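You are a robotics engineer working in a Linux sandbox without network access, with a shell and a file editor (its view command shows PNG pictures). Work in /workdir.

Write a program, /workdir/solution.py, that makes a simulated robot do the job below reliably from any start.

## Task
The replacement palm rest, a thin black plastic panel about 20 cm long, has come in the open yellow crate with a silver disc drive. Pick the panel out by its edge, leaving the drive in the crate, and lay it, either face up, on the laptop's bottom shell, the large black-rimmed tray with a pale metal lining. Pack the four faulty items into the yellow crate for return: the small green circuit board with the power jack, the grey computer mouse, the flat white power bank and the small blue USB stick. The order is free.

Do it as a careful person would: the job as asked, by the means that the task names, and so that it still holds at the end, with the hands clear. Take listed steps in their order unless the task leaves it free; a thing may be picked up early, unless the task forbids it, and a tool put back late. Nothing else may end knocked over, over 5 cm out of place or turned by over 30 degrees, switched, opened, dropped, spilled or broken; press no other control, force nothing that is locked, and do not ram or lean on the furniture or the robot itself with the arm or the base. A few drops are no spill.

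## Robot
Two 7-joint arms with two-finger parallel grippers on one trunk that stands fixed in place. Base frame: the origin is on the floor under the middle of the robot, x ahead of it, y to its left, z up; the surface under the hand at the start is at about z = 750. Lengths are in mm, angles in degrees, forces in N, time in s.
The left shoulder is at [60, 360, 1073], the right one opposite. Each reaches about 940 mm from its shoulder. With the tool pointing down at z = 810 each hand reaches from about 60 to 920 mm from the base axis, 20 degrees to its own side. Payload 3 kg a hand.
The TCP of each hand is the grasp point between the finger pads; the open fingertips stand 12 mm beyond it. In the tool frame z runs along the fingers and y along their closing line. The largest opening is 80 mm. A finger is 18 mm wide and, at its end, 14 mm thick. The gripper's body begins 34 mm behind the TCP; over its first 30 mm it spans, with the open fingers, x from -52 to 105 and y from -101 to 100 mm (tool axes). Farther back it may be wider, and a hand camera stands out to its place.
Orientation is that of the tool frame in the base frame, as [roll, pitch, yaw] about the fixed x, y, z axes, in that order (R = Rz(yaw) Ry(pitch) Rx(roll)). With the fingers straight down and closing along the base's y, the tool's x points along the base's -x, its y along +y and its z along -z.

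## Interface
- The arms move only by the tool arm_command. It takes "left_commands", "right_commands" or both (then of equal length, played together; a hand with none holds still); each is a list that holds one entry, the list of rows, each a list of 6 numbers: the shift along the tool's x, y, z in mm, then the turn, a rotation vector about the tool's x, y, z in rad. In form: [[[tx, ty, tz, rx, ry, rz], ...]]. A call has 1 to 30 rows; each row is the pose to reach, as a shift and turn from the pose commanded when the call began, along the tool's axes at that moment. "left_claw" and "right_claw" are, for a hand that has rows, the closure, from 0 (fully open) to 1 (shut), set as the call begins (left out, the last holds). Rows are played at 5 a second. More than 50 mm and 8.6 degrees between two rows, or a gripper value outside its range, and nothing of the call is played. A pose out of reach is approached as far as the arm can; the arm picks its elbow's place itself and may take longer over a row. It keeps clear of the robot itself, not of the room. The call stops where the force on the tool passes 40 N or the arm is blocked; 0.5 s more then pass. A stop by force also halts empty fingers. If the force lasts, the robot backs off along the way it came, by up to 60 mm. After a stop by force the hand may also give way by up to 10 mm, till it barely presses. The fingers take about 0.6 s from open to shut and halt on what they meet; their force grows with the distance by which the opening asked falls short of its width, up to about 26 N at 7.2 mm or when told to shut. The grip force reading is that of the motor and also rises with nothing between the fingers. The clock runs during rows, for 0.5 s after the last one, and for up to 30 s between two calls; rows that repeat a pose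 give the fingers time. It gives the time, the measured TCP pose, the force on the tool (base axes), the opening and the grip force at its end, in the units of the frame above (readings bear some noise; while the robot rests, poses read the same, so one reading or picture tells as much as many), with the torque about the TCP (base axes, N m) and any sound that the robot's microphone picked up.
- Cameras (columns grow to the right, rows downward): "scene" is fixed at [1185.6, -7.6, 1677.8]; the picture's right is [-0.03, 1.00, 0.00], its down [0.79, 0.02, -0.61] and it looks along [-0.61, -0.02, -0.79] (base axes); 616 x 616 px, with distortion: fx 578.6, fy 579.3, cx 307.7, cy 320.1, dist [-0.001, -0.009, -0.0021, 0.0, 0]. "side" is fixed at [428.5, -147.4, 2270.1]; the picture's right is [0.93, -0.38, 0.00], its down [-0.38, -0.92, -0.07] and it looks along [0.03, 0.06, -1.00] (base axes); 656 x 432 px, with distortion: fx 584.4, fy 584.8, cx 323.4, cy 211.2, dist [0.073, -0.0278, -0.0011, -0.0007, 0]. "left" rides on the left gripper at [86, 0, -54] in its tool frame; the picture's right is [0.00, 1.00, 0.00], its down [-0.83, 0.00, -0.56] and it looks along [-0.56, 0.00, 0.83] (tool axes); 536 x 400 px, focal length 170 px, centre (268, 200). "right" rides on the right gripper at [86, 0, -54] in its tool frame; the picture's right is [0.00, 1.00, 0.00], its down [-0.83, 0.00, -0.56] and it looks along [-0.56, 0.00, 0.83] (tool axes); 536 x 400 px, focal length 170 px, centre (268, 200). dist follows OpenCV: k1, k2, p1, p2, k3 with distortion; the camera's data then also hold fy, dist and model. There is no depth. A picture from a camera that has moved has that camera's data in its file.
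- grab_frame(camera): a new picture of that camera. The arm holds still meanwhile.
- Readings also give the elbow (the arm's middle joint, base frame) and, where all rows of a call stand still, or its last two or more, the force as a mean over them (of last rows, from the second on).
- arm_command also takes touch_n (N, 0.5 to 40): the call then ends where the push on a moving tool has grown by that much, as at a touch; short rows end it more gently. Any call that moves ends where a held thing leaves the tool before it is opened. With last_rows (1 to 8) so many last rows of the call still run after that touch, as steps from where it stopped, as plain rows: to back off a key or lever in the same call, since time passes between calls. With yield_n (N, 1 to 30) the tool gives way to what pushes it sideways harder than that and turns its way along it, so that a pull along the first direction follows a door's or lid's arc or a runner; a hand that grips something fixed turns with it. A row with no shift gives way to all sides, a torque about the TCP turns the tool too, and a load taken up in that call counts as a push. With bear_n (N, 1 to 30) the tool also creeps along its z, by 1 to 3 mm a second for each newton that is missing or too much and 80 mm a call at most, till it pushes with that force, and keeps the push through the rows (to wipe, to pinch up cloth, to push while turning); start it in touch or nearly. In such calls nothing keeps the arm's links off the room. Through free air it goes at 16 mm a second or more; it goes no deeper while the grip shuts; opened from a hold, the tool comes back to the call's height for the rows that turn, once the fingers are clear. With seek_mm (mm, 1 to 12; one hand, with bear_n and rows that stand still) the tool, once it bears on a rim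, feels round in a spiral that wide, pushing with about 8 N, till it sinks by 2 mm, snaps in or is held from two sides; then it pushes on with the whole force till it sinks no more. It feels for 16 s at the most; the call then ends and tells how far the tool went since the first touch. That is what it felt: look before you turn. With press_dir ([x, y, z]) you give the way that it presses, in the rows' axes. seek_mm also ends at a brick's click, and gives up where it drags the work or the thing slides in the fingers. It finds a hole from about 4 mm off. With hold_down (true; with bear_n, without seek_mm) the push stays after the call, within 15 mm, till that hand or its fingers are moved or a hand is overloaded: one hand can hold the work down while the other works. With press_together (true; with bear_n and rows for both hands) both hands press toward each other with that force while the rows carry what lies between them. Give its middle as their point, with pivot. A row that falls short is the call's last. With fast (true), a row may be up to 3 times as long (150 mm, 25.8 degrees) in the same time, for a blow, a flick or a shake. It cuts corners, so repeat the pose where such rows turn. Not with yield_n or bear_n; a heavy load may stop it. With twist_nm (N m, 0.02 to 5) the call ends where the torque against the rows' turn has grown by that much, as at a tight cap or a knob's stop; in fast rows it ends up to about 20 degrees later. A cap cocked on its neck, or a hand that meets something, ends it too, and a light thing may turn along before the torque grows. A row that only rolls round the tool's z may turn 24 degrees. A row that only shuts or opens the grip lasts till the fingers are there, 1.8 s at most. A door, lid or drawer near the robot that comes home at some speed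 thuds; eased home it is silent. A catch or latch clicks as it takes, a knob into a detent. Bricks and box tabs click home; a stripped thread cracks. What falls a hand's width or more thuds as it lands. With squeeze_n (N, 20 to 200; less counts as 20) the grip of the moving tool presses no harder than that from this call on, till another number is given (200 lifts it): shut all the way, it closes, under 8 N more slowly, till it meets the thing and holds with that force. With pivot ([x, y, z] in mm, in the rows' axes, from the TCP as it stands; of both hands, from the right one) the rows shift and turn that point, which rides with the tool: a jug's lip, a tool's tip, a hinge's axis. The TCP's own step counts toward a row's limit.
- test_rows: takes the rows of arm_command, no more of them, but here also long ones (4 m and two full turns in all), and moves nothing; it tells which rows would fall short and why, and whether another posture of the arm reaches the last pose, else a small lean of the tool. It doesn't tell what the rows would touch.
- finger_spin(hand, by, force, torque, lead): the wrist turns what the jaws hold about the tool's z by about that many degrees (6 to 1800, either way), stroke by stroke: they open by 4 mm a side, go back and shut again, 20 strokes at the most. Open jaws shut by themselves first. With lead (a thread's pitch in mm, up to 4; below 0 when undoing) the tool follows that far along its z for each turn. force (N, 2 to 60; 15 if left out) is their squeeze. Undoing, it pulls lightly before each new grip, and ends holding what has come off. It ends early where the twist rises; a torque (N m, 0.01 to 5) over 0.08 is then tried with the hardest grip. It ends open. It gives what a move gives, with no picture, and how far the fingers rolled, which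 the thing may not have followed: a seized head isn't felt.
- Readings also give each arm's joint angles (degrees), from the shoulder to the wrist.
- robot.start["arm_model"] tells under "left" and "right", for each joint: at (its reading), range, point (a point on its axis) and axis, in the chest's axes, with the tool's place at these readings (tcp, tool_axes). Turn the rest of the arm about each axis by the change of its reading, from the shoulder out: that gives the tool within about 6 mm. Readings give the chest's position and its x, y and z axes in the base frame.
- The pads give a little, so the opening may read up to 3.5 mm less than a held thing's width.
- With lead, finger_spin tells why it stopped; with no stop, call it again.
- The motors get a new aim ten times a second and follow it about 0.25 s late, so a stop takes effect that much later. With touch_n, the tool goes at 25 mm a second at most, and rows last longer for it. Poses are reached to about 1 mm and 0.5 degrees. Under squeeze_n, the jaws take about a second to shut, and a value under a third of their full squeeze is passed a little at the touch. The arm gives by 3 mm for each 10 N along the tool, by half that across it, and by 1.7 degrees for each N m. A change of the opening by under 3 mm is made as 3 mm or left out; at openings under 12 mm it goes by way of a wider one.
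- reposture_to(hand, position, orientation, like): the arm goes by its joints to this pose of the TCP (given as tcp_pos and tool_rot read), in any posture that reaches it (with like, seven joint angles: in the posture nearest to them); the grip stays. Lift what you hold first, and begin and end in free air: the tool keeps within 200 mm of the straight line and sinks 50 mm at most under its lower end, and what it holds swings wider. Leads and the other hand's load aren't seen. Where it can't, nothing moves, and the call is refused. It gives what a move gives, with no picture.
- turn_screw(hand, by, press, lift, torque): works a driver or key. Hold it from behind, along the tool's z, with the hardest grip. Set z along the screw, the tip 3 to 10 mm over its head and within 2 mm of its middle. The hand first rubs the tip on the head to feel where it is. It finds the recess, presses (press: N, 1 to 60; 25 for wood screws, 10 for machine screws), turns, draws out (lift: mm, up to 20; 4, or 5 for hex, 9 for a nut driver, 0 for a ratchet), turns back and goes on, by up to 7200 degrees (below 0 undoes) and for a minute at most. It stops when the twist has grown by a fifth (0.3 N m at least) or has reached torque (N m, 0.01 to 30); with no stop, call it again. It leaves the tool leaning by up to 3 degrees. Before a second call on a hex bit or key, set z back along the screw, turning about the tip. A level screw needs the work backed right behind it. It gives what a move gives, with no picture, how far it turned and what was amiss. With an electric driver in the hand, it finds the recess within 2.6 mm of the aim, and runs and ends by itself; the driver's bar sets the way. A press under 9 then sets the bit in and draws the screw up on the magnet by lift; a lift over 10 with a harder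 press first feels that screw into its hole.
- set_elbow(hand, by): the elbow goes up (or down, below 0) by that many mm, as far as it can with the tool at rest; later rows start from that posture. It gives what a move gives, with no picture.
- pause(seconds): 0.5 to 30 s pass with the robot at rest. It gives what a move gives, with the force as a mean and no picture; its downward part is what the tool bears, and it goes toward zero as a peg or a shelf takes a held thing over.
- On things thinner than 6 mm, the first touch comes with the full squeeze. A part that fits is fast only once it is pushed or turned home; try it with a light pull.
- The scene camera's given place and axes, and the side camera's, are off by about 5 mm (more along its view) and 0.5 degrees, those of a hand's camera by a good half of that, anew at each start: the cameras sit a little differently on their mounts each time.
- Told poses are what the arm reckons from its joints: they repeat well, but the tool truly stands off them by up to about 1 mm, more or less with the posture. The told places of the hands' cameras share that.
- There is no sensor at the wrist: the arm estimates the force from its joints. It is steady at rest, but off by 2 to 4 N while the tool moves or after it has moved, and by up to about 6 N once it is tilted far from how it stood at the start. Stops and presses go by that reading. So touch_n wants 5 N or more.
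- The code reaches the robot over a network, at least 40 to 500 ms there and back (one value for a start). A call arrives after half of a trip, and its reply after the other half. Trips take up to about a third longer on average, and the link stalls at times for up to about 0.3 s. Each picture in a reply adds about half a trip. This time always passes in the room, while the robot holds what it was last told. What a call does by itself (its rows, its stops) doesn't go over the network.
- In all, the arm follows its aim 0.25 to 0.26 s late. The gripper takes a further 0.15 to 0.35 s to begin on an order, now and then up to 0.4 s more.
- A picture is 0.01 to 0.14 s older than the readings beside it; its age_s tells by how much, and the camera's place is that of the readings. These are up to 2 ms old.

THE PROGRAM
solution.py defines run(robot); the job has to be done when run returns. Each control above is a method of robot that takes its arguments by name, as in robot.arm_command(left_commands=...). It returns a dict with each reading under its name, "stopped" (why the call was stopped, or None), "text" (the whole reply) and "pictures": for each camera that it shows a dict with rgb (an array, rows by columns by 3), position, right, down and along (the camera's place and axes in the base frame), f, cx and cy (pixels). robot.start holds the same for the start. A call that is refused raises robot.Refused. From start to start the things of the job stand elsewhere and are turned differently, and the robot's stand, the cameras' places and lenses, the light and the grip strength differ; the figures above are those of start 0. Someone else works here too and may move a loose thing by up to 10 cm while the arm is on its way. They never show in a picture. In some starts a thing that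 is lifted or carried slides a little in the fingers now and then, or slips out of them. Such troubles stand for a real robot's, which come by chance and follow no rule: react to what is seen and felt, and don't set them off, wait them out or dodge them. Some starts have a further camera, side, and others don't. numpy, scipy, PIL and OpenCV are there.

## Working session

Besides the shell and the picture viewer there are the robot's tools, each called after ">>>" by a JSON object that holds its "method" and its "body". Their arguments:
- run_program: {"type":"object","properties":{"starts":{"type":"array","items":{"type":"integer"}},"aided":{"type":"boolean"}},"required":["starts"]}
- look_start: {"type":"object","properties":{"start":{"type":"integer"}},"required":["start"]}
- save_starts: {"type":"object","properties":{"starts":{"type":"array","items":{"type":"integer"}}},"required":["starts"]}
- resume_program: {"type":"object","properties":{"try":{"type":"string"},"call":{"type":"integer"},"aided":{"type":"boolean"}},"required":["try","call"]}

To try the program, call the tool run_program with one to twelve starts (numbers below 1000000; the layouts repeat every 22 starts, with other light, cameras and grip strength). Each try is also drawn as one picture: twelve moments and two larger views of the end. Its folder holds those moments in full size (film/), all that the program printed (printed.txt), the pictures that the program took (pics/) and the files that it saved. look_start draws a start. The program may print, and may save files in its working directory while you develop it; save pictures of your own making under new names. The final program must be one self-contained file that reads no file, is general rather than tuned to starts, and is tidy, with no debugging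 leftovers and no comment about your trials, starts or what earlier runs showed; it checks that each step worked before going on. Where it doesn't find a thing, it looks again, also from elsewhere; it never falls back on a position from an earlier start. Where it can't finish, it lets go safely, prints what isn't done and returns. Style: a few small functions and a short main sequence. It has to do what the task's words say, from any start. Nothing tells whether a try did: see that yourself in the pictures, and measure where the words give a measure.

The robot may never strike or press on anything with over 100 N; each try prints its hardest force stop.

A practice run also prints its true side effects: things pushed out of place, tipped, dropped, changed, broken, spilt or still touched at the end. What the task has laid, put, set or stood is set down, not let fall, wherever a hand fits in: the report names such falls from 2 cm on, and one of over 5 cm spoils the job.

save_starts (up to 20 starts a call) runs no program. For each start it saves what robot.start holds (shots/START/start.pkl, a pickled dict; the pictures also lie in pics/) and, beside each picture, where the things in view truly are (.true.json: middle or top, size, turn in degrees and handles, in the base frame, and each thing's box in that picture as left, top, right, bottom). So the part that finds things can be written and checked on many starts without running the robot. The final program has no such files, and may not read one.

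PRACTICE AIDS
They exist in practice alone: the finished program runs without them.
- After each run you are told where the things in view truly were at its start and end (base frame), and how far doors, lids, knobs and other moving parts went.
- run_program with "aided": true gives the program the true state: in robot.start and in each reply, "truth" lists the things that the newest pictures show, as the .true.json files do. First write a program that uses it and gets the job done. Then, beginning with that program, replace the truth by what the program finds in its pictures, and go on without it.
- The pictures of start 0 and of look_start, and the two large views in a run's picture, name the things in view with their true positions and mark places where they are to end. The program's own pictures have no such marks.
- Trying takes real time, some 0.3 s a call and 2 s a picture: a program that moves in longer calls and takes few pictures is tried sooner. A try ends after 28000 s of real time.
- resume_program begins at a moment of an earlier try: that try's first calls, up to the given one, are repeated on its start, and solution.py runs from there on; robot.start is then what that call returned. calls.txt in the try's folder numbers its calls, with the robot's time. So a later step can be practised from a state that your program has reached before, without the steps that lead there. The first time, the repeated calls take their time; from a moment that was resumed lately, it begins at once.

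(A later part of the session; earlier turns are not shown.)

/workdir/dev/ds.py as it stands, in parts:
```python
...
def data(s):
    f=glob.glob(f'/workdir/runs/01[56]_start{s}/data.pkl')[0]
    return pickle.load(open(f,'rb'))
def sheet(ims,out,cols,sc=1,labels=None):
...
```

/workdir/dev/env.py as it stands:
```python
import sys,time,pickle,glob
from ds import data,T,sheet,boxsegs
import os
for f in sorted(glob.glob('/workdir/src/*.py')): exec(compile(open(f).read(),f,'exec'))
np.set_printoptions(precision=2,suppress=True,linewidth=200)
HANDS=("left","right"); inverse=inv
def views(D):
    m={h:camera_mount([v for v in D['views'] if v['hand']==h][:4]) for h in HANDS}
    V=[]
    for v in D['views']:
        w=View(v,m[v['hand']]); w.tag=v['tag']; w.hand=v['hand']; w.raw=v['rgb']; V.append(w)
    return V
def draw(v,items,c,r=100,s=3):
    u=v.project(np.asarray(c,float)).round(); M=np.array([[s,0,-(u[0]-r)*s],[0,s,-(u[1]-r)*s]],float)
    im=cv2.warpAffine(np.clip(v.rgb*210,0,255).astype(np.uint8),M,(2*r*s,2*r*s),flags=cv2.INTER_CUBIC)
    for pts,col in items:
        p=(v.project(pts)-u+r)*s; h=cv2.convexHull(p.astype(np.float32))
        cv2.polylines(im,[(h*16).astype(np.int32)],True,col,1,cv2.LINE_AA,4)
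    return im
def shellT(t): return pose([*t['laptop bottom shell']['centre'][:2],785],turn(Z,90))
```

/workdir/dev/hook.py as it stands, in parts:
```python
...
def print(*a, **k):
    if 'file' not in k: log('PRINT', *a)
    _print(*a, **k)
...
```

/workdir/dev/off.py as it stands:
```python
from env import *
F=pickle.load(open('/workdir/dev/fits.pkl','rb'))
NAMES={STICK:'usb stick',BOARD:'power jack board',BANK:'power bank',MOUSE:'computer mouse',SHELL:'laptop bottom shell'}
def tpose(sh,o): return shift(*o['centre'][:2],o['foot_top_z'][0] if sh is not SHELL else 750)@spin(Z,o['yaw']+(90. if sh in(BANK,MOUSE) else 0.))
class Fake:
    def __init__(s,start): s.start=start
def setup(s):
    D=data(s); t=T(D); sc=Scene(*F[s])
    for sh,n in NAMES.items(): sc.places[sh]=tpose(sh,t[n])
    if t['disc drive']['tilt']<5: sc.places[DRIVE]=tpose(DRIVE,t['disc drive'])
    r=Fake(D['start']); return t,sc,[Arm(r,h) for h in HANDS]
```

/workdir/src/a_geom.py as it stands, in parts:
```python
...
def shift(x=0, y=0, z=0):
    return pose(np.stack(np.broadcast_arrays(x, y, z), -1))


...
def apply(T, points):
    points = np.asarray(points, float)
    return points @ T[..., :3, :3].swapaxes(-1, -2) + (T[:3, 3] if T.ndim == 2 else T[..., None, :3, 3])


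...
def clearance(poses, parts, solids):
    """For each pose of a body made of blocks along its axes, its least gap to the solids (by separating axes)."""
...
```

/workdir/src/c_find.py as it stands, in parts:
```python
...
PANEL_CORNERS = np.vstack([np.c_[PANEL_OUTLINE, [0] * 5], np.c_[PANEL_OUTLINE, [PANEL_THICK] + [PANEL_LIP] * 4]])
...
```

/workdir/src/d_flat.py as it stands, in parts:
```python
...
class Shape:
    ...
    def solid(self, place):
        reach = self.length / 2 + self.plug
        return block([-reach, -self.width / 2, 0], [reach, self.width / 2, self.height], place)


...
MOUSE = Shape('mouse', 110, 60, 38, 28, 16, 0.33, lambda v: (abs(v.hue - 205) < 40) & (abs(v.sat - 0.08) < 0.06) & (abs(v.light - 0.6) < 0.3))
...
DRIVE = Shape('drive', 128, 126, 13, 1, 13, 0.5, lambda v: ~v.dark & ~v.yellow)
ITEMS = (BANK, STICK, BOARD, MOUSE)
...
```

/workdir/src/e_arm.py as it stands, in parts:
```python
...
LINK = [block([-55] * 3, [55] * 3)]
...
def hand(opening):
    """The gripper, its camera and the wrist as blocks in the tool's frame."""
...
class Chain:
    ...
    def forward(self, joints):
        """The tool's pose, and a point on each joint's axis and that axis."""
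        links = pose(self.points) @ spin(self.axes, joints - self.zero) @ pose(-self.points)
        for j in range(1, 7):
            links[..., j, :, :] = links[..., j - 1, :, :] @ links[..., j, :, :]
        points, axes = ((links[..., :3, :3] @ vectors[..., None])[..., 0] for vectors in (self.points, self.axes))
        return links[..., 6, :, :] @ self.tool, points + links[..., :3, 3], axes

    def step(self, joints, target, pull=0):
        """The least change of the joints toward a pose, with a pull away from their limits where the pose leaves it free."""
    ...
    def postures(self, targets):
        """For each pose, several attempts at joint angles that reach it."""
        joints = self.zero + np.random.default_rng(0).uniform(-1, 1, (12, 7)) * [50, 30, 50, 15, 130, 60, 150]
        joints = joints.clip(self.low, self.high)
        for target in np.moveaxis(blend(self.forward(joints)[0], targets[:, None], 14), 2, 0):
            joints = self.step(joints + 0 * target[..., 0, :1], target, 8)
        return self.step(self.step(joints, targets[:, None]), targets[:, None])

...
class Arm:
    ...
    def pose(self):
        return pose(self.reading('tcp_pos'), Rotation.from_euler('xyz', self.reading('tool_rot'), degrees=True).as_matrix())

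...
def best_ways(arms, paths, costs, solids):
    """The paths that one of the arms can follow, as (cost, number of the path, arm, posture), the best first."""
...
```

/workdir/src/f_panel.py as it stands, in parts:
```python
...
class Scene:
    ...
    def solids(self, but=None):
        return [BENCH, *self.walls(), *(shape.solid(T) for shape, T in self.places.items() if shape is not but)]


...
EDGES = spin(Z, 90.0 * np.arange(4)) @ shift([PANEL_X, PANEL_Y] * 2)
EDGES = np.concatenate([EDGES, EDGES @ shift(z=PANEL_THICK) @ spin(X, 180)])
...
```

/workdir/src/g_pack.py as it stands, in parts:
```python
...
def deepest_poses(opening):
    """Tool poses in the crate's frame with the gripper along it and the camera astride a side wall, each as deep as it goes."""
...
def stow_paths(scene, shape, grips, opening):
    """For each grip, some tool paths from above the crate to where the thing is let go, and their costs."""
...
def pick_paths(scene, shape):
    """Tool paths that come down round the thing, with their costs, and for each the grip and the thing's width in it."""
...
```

```bash
cd /workdir && dev/lg 018_start1 | grep -e find_panel -e PRINT -e "'drive'" | cut -c1-170; cd dev && python - <<'E'
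from off import *
ims=[]
for s in (59,60,63,45,54):
    D=data(s); t=T(D); V=views(D); crate,panel=F[s]
    print(s%22,{k:(t[k]['centre'],t[k]['yaw'],t[k]['tilt'],t[k]['foot_top_z']) for k in ('palm rest','disc drive','parts bin')}, 'shell',t['laptop bottom shell']['centre'])
    e=inv(crate)@panel@EDGES[:4]; print('  edges in crate frame',e[:,:3,3].round().tolist(),'normal',(inv(crate)@panel)[:3,2], 'drive',apply(inv(crate),t['disc drive']['centre']))
    if s in (59,60,63):
        c=t['disc drive']['centre']
        for v in V[-6:][::2]+V[-1:]: ims.append(draw(v,[(apply(panel,PANEL_CORNERS),(0,255,0))],c,80,2))
sheet(ims,'c',4)
E
```

```text
 70.1 105 #33 find_panel (([359. , 13.1, 837.8, -44.4, -10.3, 10.1]), (35.2), ([361, 10, 836], -170, 48))
 112.4 174 #45 PRINT Setback: the panel met nothing where the shell should be
 151.0 216 #64 find_panel (([ 177.9, -23. , 831. , -8.7, 53.7, -151.8]), (6.8), ([757, 24, 782], -83, 178))
 194.1 266 #83 find_panel (([621.7, -80.1, 870.7, -88. , -12.6, 104.3]), (18.9), ([757, 24, 782], -83, 178))
 219.3 293 #90 PRINT Setback: the fingers missed the panel
15 {'palm rest': ([332.0, -98.0, 832.0], 179.0, 63, [750.0, 914.0]), 'disc drive': ([309.0, -109.0, 809.0], 179.0, 62, [750.0, 869.0]), 'parts bin': ([435.0, -191.0, 812.0], 179.0, 0, [750.0, 875.0])} shell [731.0, -67.0, 775.0]
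  edges in crate frame [[58.0, -91.0, 155.0], [104.0, -191.0, 80.0], [152.0, -90.0, 5.0], [106.0, 11.0, 81.0]] normal [ 0.85 -0.01  0.53] drive [129.48 -79.08  59.  ]
16 {'palm rest': ([395.0, -44.0, 832.0], -167.0, 63, [750.0, 913.0]), 'disc drive': ([359.0, -56.0, 804.0], -167.0, 52, [750.0, 859.0]), 'parts bin': ([490.0, 7.0, 812.0], 13.0, 0, [750.0, 875.0])} shell [781.0, -17.0, 775.0]
  edges in crate frame [[-59.0, -29.0, 156.0], [-97.0, 73.0, 76.0], [-135.0, -29.0, -3.0], [-97.0, -130.0, 77.0]] normal [-0.9  -0.    0.43] drive [-143.02  -32.84   54.  ]
19 {'palm rest': ([499.0, -14.0, 834.0], 171.0, 67, [750.0, 919.0]), 'disc drive': ([477.0, -29.0, 811.0], 171.0, 67, [750.0, 873.0]), 'parts bin': ([597.0, -26.0, 812.0], -9.0, 0, [750.0, 875.0])} shell [881.0, 33.0, 775.0]
  edges in crate frame [[-59.0, -3.0, 164.0], [-92.0, 98.0, 82.0], [-125.0, -3.0, -0.0], [-92.0, -105.0, 82.0]] normal [-0.93 -0.    0.37] drive [-117.65  -21.58   61.  ]
1 {'palm rest': ([361.0, 10.0, 836.0], -170.0, 48, [742.0, 931.0]), 'disc drive': ([328.0, 157.0, 756.0], -162.0, 0, [750.0, 763.0]), 'parts bin': ([400.0, -101.0, 812.0], -71.0, 0, [750.0, 875.0])} shell [731.0, 33.0, 775.0]
  edges in crate frame [[-98.0, 87.0, 96.0], [-177.0, 25.0, 6.0], [-127.0, -85.0, 65.0], [-48.0, -24.0, 155.0]] normal [-0.75  0.    0.66] drive [-266.91   19.32    6.  ]
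10 {'palm rest': ([468.0, -41.0, 839.0], -164.0, 84, [750.0, 928.0]), 'disc drive': ([398.0, -80.0, 756.0], -162.0, 0, [750.0, 763.0]), 'parts bin': ([548.0, 52.0, 812.0], -178.0, 0, [750.0, 875.0])} shell [831.0, -17.0, 775.0]
  edges in crate frame [[65.0, 88.0, 173.0], [99.0, -8.0, 84.0], [80.0, 93.0, -3.0], [47.0, 188.0, 85.0]] normal [0.96 0.25 0.09] drive [150.97 129.2    6.  ]
```

View /workdir/v/c.png

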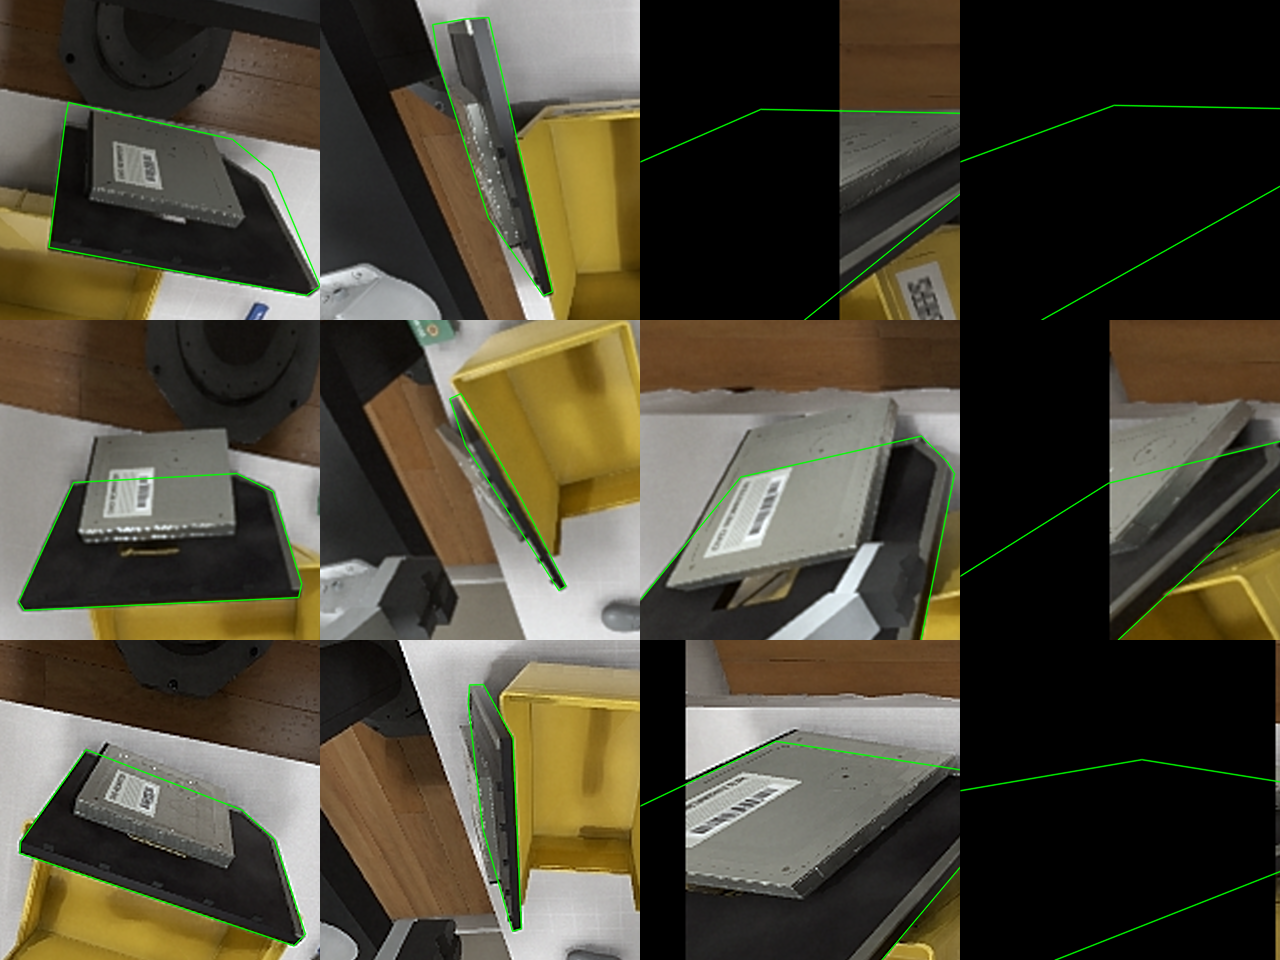

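```bash
cd /workdir/dev && cat > /tmp/d.py <<'E'
from off import *
t,sc,arms=setup(52); sc.places.pop(DRIVE,None); sc.packed[DRIVE]=DRIVE.solid(shift(z=4))
for op in (30,52,72,80):
    T_=deepest_poses(op); T_=T_[T_[:,0,0]<0]
    print(op,len(T_)); 
    for y in np.unique(T_[:,1,3].round()):
        m=T_[T_[:,1,3].round()==y]; b=m[np.argsort(m[:,2,3])[:3]]
        print('   y',y,len(m),[(int(a[0,3]),int(a[2,3]),int(round(np.degrees(np.arcsin(a[2,0]))))) for a in b], 'x range',m[:,0,3].min(),m[:,0,3].max())
P,C,pl=pick_paths(sc,MOUSE); print(np.array(C).round())
g=np.array([p[0] for p in pl]); print(stow_paths(sc,MOUSE,g,72)[1].min(1).round())
E
python /tmp/d.py 2>&1 || PYTHONPATH=. python /tmp/d.py
```

```text
Traceback (most recent call last):
  File "/tmp/d.py", line 1, in <module>
    from off import *
ModuleNotFoundError: No module named 'off'Traceback (most recent call last):
  File "/tmp/d.py", line 1, in <module>
    from off import *
  File "/workdir/dev/off.py", line 1, in <module>
    from env import *
  File "/workdir/dev/env.py", line 2, in <module>
    from ds import data,T,sheet,boxsegs
  File "/workdir/dev/ds.py", line 1, in <module>
    import pickle,glob,numpy as np,cv2
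ModuleNotFoundError: No module named 'cv2'
```

```bash
cd /workdir/dev && cp /tmp/d.py d.py && python d.py
```

```text
30 306
   y -66.0 34 [(-16, 44, 8), (-20, 44, 8), (-24, 44, 8)] x range -44.0 -8.0
   y -58.0 34 [(-16, 44, 8), (-20, 44, 8), (-24, 44, 8)] x range -44.0 -8.0
   y -50.0 34 [(-16, 44, 8), (-20, 44, 8), (-24, 44, 8)] x range -44.0 -8.0
   y -42.0 34 [(-16, 44, 8), (-20, 44, 8), (-24, 44, 8)] x range -44.0 -8.0
   y -34.0 34 [(-16, 44, 8), (-20, 44, 8), (-24, 44, 8)] x range -44.0 -8.0
   y -26.0 34 [(-16, 44, 8), (-20, 44, 8), (-24, 44, 8)] x range -44.0 -8.0
   y -18.0 34 [(-16, 44, 8), (-20, 44, 8), (-24, 44, 8)] x range -44.0 -8.0
   y -10.0 34 [(-16, 44, 8), (-20, 44, 8), (-24, 44, 8)] x range -44.0 -8.0
   y -2.0 34 [(-40, 32, 24), (-44, 34, 24), (-28, 38, 16)] x range -44.0 -8.0
52 238
   y -50.0 34 [(-16, 44, 8), (-20, 44, 8), (-24, 44, 8)] x range -44.0 -8.0
   y -42.0 34 [(-16, 44, 8), (-20, 44, 8), (-24, 44, 8)] x range -44.0 -8.0
   y -34.0 34 [(-16, 44, 8), (-20, 44, 8), (-24, 44, 8)] x range -44.0 -8.0
   y -26.0 34 [(-16, 44, 8), (-20, 44, 8), (-24, 44, 8)] x range -44.0 -8.0
   y -18.0 34 [(-16, 44, 8), (-20, 44, 8), (-24, 44, 8)] x range -44.0 -8.0
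   y -10.0 34 [(-16, 44, 8), (-20, 44, 8), (-24, 44, 8)] x range -44.0 -8.0
   y -2.0 34 [(-40, 32, 24), (-44, 34, 24), (-28, 38, 16)] x range -44.0 -8.0
72 204
   y -42.0 34 [(-16, 44, 8), (-20, 44, 8), (-24, 44, 8)] x range -44.0 -8.0
   y -34.0 34 [(-16, 44, 8), (-20, 44, 8), (-24, 44, 8)] x range -44.0 -8.0
   y -26.0 34 [(-16, 44, 8), (-20, 44, 8), (-24, 44, 8)] x range -44.0 -8.0
   y -18.0 34 [(-16, 44, 8), (-20, 44, 8), (-24, 44, 8)] x range -44.0 -8.0
   y -10.0 34 [(-16, 44, 8), (-20, 44, 8), (-24, 44, 8)] x range -44.0 -8.0
   y -2.0 34 [(-40, 32, 24), (-44, 34, 24), (-28, 38, 16)] x range -44.0 -8.0
80 204
   y -42.0 34 [(-16, 44, 8), (-20, 44, 8), (-24, 44, 8)] x range -44.0 -8.0
   y -34.0 34 [(-16, 44, 8), (-20, 44, 8), (-24, 44, 8)] x range -44.0 -8.0
   y -26.0 34 [(-16, 44, 8), (-20, 44, 8), (-24, 44, 8)] x range -44.0 -8.0
   y -18.0 34 [(-16, 44, 8), (-20, 44, 8), (-24, 44, 8)] x range -44.0 -8.0
   y -10.0 34 [(-16, 44, 8), (-20, 44, 8), (-24, 44, 8)] x range -44.0 -8.0
   y -2.0 34 [(-40, 32, 24), (-44, 34, 24), (-28, 38, 16)] x range -44.0 -8.0
[inf inf inf inf inf inf inf inf inf inf inf inf inf inf inf inf inf inf inf inf inf inf inf inf inf inf inf inf inf inf inf inf inf inf inf inf inf inf inf inf inf inf inf inf inf inf inf inf inf
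 inf inf inf inf inf inf inf inf inf inf inf inf inf inf inf inf inf inf inf inf inf inf inf inf inf inf inf inf inf inf inf inf inf inf inf inf inf inf inf inf inf]
[ 8.  8.  5. 10. 19. 10.  9.  9. 10. 16. 11.  8. 11. 15. 24. 11. 13. 17. 24. 36. 16. 18. inf inf inf inf inf inf inf inf inf inf inf inf inf inf inf inf inf inf inf inf inf inf inf  8.  8.  5. 10.
 19. 10.  9.  9. 10. 16. 11.  8. 11. 15. 24. 11. 13. 17. 24. 36. 16. 18. inf inf inf inf inf inf inf inf inf inf inf inf inf inf inf inf inf inf inf inf inf inf inf]
```

```bash
cd /workdir && dev/lg 018_start11 | grep -e mouse -e best_ways -e PRINT | tail -8 | cut -c1-150; cd dev; cat > d.py <<'E'
from off import *
for s in range(44,66):
    t,sc,arms=setup(s); o='%2d '%(s%22)
    if s%22 not in (1,10,15,16,19): sc.places.pop(DRIVE,None); sc.packed[DRIVE]=DRIVE.solid(shift(z=4))
    for sh in ITEMS:
        P,C,pl=pick_paths(sc,sh); C=np.array(C); W=best_ways(arms,P,C,sc.solids())
        o+=' | %s %s n%3d %4.0f %4.0f'%(sh.name[:5],(inv(sc.crate)@sc.places[sh])[:2,3].round().astype(int),np.isfinite(C).sum(),C.min(),W[0][0] if W else -1)
    print(o,flush=True)
E
python d.py
```

```text
 251.8 320 #110 best_ways (380, 24, ((12.3), 8.8, 'right', False))
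 277.7 346 #119 best_ways (20, 20, ((14.8), 7, 'right', False))
 303.0 373 #128 find_shape ('mouse', ([ 286.5, -367.6, 20. ]), 0.7, ([285, -367, 769], -69, 0))
 303.0 374 #128 best_ways (90, 0, [])
 303.0 374 #128 PRINT Setback: no arm can get there
 306.7 379 #131 find_shape ('mouse', ([ 286.1, -366.7, 20. ]), 0.71, ([285, -367, 769], -69, 0))
 306.7 380 #131 best_ways (90, 0, [])
 306.7 380 #131 PRINT Setback: no arm can get there
 0  | power [-283 -204] n 28   10   14 | USB s [-184 -110] n171    4    7 | circu [ -69 -233] n270    4    7 | mouse [372 228] n 28    9   18
 1  | power [-490  103] n 22   14   41 | USB s [-339  157] n235    7   11 | circu [-402   91] n 63   12   17 | mouse [ 313 -187] n 28   10   32
 2  | power [ 501 -312] n  0  inf   -1 | USB s [ 145 -213] n180    4    7 | circu [262 -63] n357    4    7 | mouse [-215   34] n 28    9   13
 3  | power [-62 473] n 28   10   15 | USB s [ 66 298] n231    6    8 | circu [105 230] n269    4    6 | mouse [ -22 -267] n 28    9   12
 4  | power [ -31 -576] n  0  inf   -1 | USB s [  -6 -332] n260    4    5 | circu [ -30 -220] n212    4    8 | mouse [125 183] n 14    9   34
 5  | power [245 390] n 28   10   25 | USB s [199 317] n211    8   10 | circu [ 48 254] n316    4    8 | mouse [-106 -291] n 28    9   14
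 6  | power [-519    0] n  0  inf   -1 | USB s [-168   47] n106    4   11 | circu [-156  -95] n 43   12   19 | mouse [384  15] n 28    9   16
 7  | power [-30 651] n  0  inf   -1 | USB s [ 50 404] n259    4    6 | circu [ 99 324] n368    4    5 | mouse [  56 -389] n 28    9   23
 8  | power [436 352] n  0  inf   -1 | USB s [ 94 211] n 93    9    9 | circu [221 246] n368    4    5 | mouse [-103 -190] n  0  inf   -1
 9  | power [ -27 -558] n  0  inf   -1 | USB s [ -56 -265] n254    4    7 | circu [  29 -323] n368    4    6 | mouse [ 21 231] n 17    9   19
10  | power [  61 -292] n 25   14   21 | USB s [  39 -168] n 36   13   20 | circu [ 140 -134] n126    7    8 | mouse [ 87 455] n 28   10   14
11  | power [-377   75] n 28   10   19 | USB s [-239   18] n226    9   13 | circu [-237  -66] n365    4    8 | mouse [291 -44] n 28    9   -1
12  | power [432 -42] n 28   10   19 | USB s [ 295 -103] n227    4    7 | circu [ 218 -146] n274    4    8 | mouse [-336  -37] n 28    9   13
13  | power [ 303 -232] n 28   10   17 | USB s [ 145 -196] n159    6    9 | circu [272 -61] n363    4    8 | mouse [-468  207] n 28    9   15
14  | power [ 485 -330] n  0  inf   -1 | USB s [ 192 -148] n203    4    9 | circu [ 224 -260] n368    4    8 | mouse [-234  237] n 28    9   21
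15  | power [ 114 -632] n  0  inf   -1 | USB s [ -36 -277] n259    7    9 | circu [  89 -459] n368    7    9 | mouse [ -8 204] n  2   15   -1
16  | power [-58 340] n 25   14   17 | USB s [ 56 372] n238    7   10 | circu [-121  156] n112    8   11 | mouse [ -50 -458] n 28   10   10
17  | power [267 448] n  0  inf   -1 | USB s [ 32 192] n 19   14   21 | circu [124 168] n 85   12   14 | mouse [-164 -284] n 28    9   23
18  | power [397 133] n 28   10   17 | USB s [187 115] n172    4    8 | circu [128 196] n205    4    7 | mouse [-197  -99] n 26    9   11
19  | power [-115  433] n 25   14   23 | USB s [-28 244] n230    7    9 | circu [-170  269] n358    7    8 | mouse [  48 -403] n 28   10   10
20  | power [ 21 458] n 28   10   20 | USB s [119 159] n 40   13   15 | circu [ 48 336] n299    4    6 | mouse [  89 -274] n 27    9   15
21  | power [-588    4] n  0  inf   -1 | USB s [-255  102] n240    4    7 | circu [-424  -22] n366    4    7 | mouse [237 -45] n 28    9   26
```

```bash
cd /workdir/dev; sed -i "s/o\['foot_top_z'\]\[0\] if sh is not SHELL else 750/o['foot_top_z'][0] if sh is DRIVE else 750/" off.py; cat > d.py <<'E'
from off import *
t,sc,arms=setup(55); sc.places.pop(DRIVE,None); sc.packed[DRIVE]=DRIVE.solid(shift(z=4))
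P,C,pl=pick_paths(sc,MOUSE); C=np.array(C)
for n in np.argsort(C)[:8]:
  for arm in arms[1:]:
    ch=arm.chain; q=ch.postures(P[n][None,0])[0]; ok=abs(ch.forward(q)[0]-P[n][0]).max((1,2))<1
    for j in q[ok][:2]:
        tr=[]
        for tg in P[n]: j=ch.step(ch.step(j,tg),tg); tr.append(j)
        tr=np.array(tr); tools,pts,_=ch.forward(tr)
        print(n,C[n].round(),P[n][-1][:3,3].round(),P[n][-1][:3,0].round(1),tr[0].round(),tr[-1].round(),'err',abs(tools-P[n]).max().round(1),clearance(tools,hand(80),ch.robot+[ch.pedestal]).min().round(),clearance(pose(pts[:,4]),LINK,[ch.pedestal]).min().round())
E
python d.py
```

```text
56 9.0 [ 299. -362.  764.] [ 0.9  0.4 -0. ] [-45. -78.  43. 170.  42.  85. 119.] [-74. -51. 113. 170. 106.  48.  97.] err 34.6 50.0 35.0
56 9.0 [ 299. -362.  764.] [ 0.9  0.4 -0. ] [  41.  -75.  -41.  170.  -40.   82. -166.] [  82.  -39. -116.  169. -103.   35. -136.] err 39.0 50.0 32.0
2 10.0 [ 260. -377.  766.] [-0.9 -0.3  0.3] [ 11. -58. -11. 170. -13.  83. -11.] [  9.   5. -18. 174. -30.  12.   0.] err 74.6 26.0 31.0
2 10.0 [ 260. -377.  766.] [-0.9 -0.3  0.3] [ -2. -57.   2. 170.  -4.  81. -21.] [-15.   4.   5. 174. -36.  13.   4.] err 82.9 26.0 30.0
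46 11.0 [ 313. -356.  764.] [ 0.9  0.4 -0. ] [-46. -75.  45. 168.  43.  83. 119.] [-78. -48. 114. 168. 103.  44.  97.] err 15.4 50.0 48.0
46 11.0 [ 313. -356.  764.] [ 0.9  0.4 -0. ] [  42.  -70.  -41.  169.  -39.   79. -167.] [ 104.  -25. -129.  166.  -98.   19. -131.] err 25.3 50.0 45.0
51 11.0 [ 306. -359.  764.] [ 0.9  0.4 -0. ] [-45. -76.  44. 169.  43.  84. 119.] [-76. -50. 114. 169. 104.  46.  97.] err 24.0 50.0 41.0
51 11.0 [ 306. -359.  764.] [ 0.9  0.4 -0. ] [  41.  -73.  -41.  170.  -39.   80. -166.] [  91.  -32. -121.  168. -100.   28. -133.] err 31.2 50.0 39.0
```

```bash
cd /workdir/dev; cat > d.py <<'E'
from off import *
t,sc,arms=setup(55); sc.places.pop(DRIVE,None); sc.packed[DRIVE]=DRIVE.solid(shift(z=4))
P,C,pl=pick_paths(sc,MOUSE); C=np.array(C)
for n in np.argsort(C)[:28]:
  for arm in arms:
    ch=arm.chain; q=ch.postures(P[n][None,0])[0]; ok=abs(ch.forward(q)[0]-P[n][0]).max((1,2))<1
    best=None
    for j in q[ok]:
        tr=[]
        for tg in P[n]: j=ch.step(ch.step(j,tg),tg); tr.append(j)
        tr=np.array(tr); tools,pts,_=ch.forward(tr)
        if abs(tools-P[n]).max()>1: continue
        m=np.minimum(tr-ch.low-[0,0,0,15,0,35,0],ch.high-tr).min(0)
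        el,wr=pts[:,3],pts[:,4]; links=pose(np.stack([wr,.75*wr+.25*el,.5*(wr+el),el],-2))
        r=(m.min().round(),m.argmin()+1,tr[-1].round(),clearance(tools,hand(80),ch.robot+[ch.pedestal]).min().round(),clearance(pose(pts[:,4]),LINK,[ch.pedestal]).min().round(),[int(clearance(links,LINK,[b]).min()) for b in ch.robot],int(clearance(links,LINK,sc.solids()).min()),el[-1].round())
        if best is None or r[0]>best[0]: best=r
    if best and (n%3==0 or arm.side<0): print(n,arm.name,C[n].round(),P[n][-1][:3,3].round(),P[n][-1][:3,0].round(1),*best)
E
python d.py
```

```text
51 left 11.0 [ 306. -359.  764.] [ 0.9  0.4 -0. ] 36.0 2 [ 65.  63.   9.  65. -11.  52. -83.] -20.0 50.0 [50, 50, 38, 50] 50 [ 183.   65. 1142.]
6 left 11.0 [ 264. -375.  764.] [-0.9 -0.4 -0. ] 23.0 7 [73. 64.  2. 64. -2. 53. 96.] -20.0 50.0 [50, 33, 0, 50] 50 [ 149.   53. 1139.]
0 left 12.0 [ 255. -379.  766.] [-0.9 -0.4 -0.2] 13.0 7 [ 78.  65.  -1.  60. -13.  57. 106.] -32.0 50.0 [50, 16, -23, 50] 50 [ 127.   45. 1129.]
45 left 12.0 [ 315. -355.  766.] [ 0.9  0.4 -0.2] 36.0 2 [  72.   63.   -5.   65.   21.   54. -102.] -24.0 50.0 [50, 50, 50, 50] 50 [ 168.   59. 1142.]
45 right 12.0 [ 315. -355.  766.] [ 0.9  0.4 -0.2] 0.0 7 [-78. -54. 112. 164.  85.  53. 110.] 50.0 50.0 [43, 50, 50, 50] 50 [  77.  -76. 1233.]
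60 left 13.0 [ 294. -363.  766.] [ 0.9  0.4 -0.2] 36.0 2 [  72.   63.   -4.   65.   20.   53. -100.] -24.0 50.0 [50, 50, 42, 50] 50 [ 162.   57. 1142.]
60 right 13.0 [ 294. -363.  766.] [ 0.9  0.4 -0.2] 0.0 7 [-77. -52. 112. 167.  86.  51. 109.] 50.0 50.0 [27, 50, 50, 50] 50 [  74.  -83. 1245.]
15 left 13.0 [ 276. -371.  766.] [-0.9 -0.4 -0.2] 15.0 7 [ 77.  65.  -2.  62. -13.  56. 104.] -24.0 50.0 [50, 22, -14, 50] 50 [ 135.   48. 1134.]
50 right 13.0 [ 308. -358.  766.] [ 0.9  0.4 -0.2] 0.0 7 [-78. -53. 112. 165.  85.  52. 110.] 50.0 50.0 [37, 50, 50, 50] 50 [  76.  -78. 1237.]
55 right 14.0 [ 301. -361.  766.] [ 0.9  0.4 -0.2] 0.0 7 [-77. -52. 112. 166.  86.  51. 109.] 50.0 50.0 [32, 50, 50, 50] 50 [  75.  -80. 1241.]
12 left 14.0 [ 274. -371.  766.] [-0.9 -0.3  0.3] 30.0 7 [67. 63.  6. 65. 13. 52. 83.] -25.0 50.0 [50, 50, 41, 50] 50 [ 176.   62. 1141.]
57 left 14.0 [ 296. -363.  766.] [0.9 0.3 0.3] 34.0 2 [ 70.  65.   8.  62. -27.  58. -70.] -25.0 50.0 [50, 36, -4, 50] 50 [ 160.   55. 1133.]
65 right 17.0 [ 287. -366.  766.] [ 0.9  0.4 -0.2] 0.0 7 [-77. -51. 112. 168.  87.  50. 108.] 50.0 50.0 [21, 50, 50, 50] 50 [  73.  -85. 1249.]
21 left 18.0 [ 285. -367.  764.] [-0.9 -0.4 -0. ] 25.0 7 [72. 63.  1. 65. -2. 52. 94.] -20.0 50.0 [50, 49, 16, 50] 50 [ 157.   56. 1142.]
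66 left 18.0 [ 285. -367.  764.] [ 0.9  0.4 -0. ] 35.0 2 [ 66.  64.  10.  65. -11.  53. -81.] -20.0 50.0 [50, 50, 23, 50] 50 [ 175.   62. 1140.]
```

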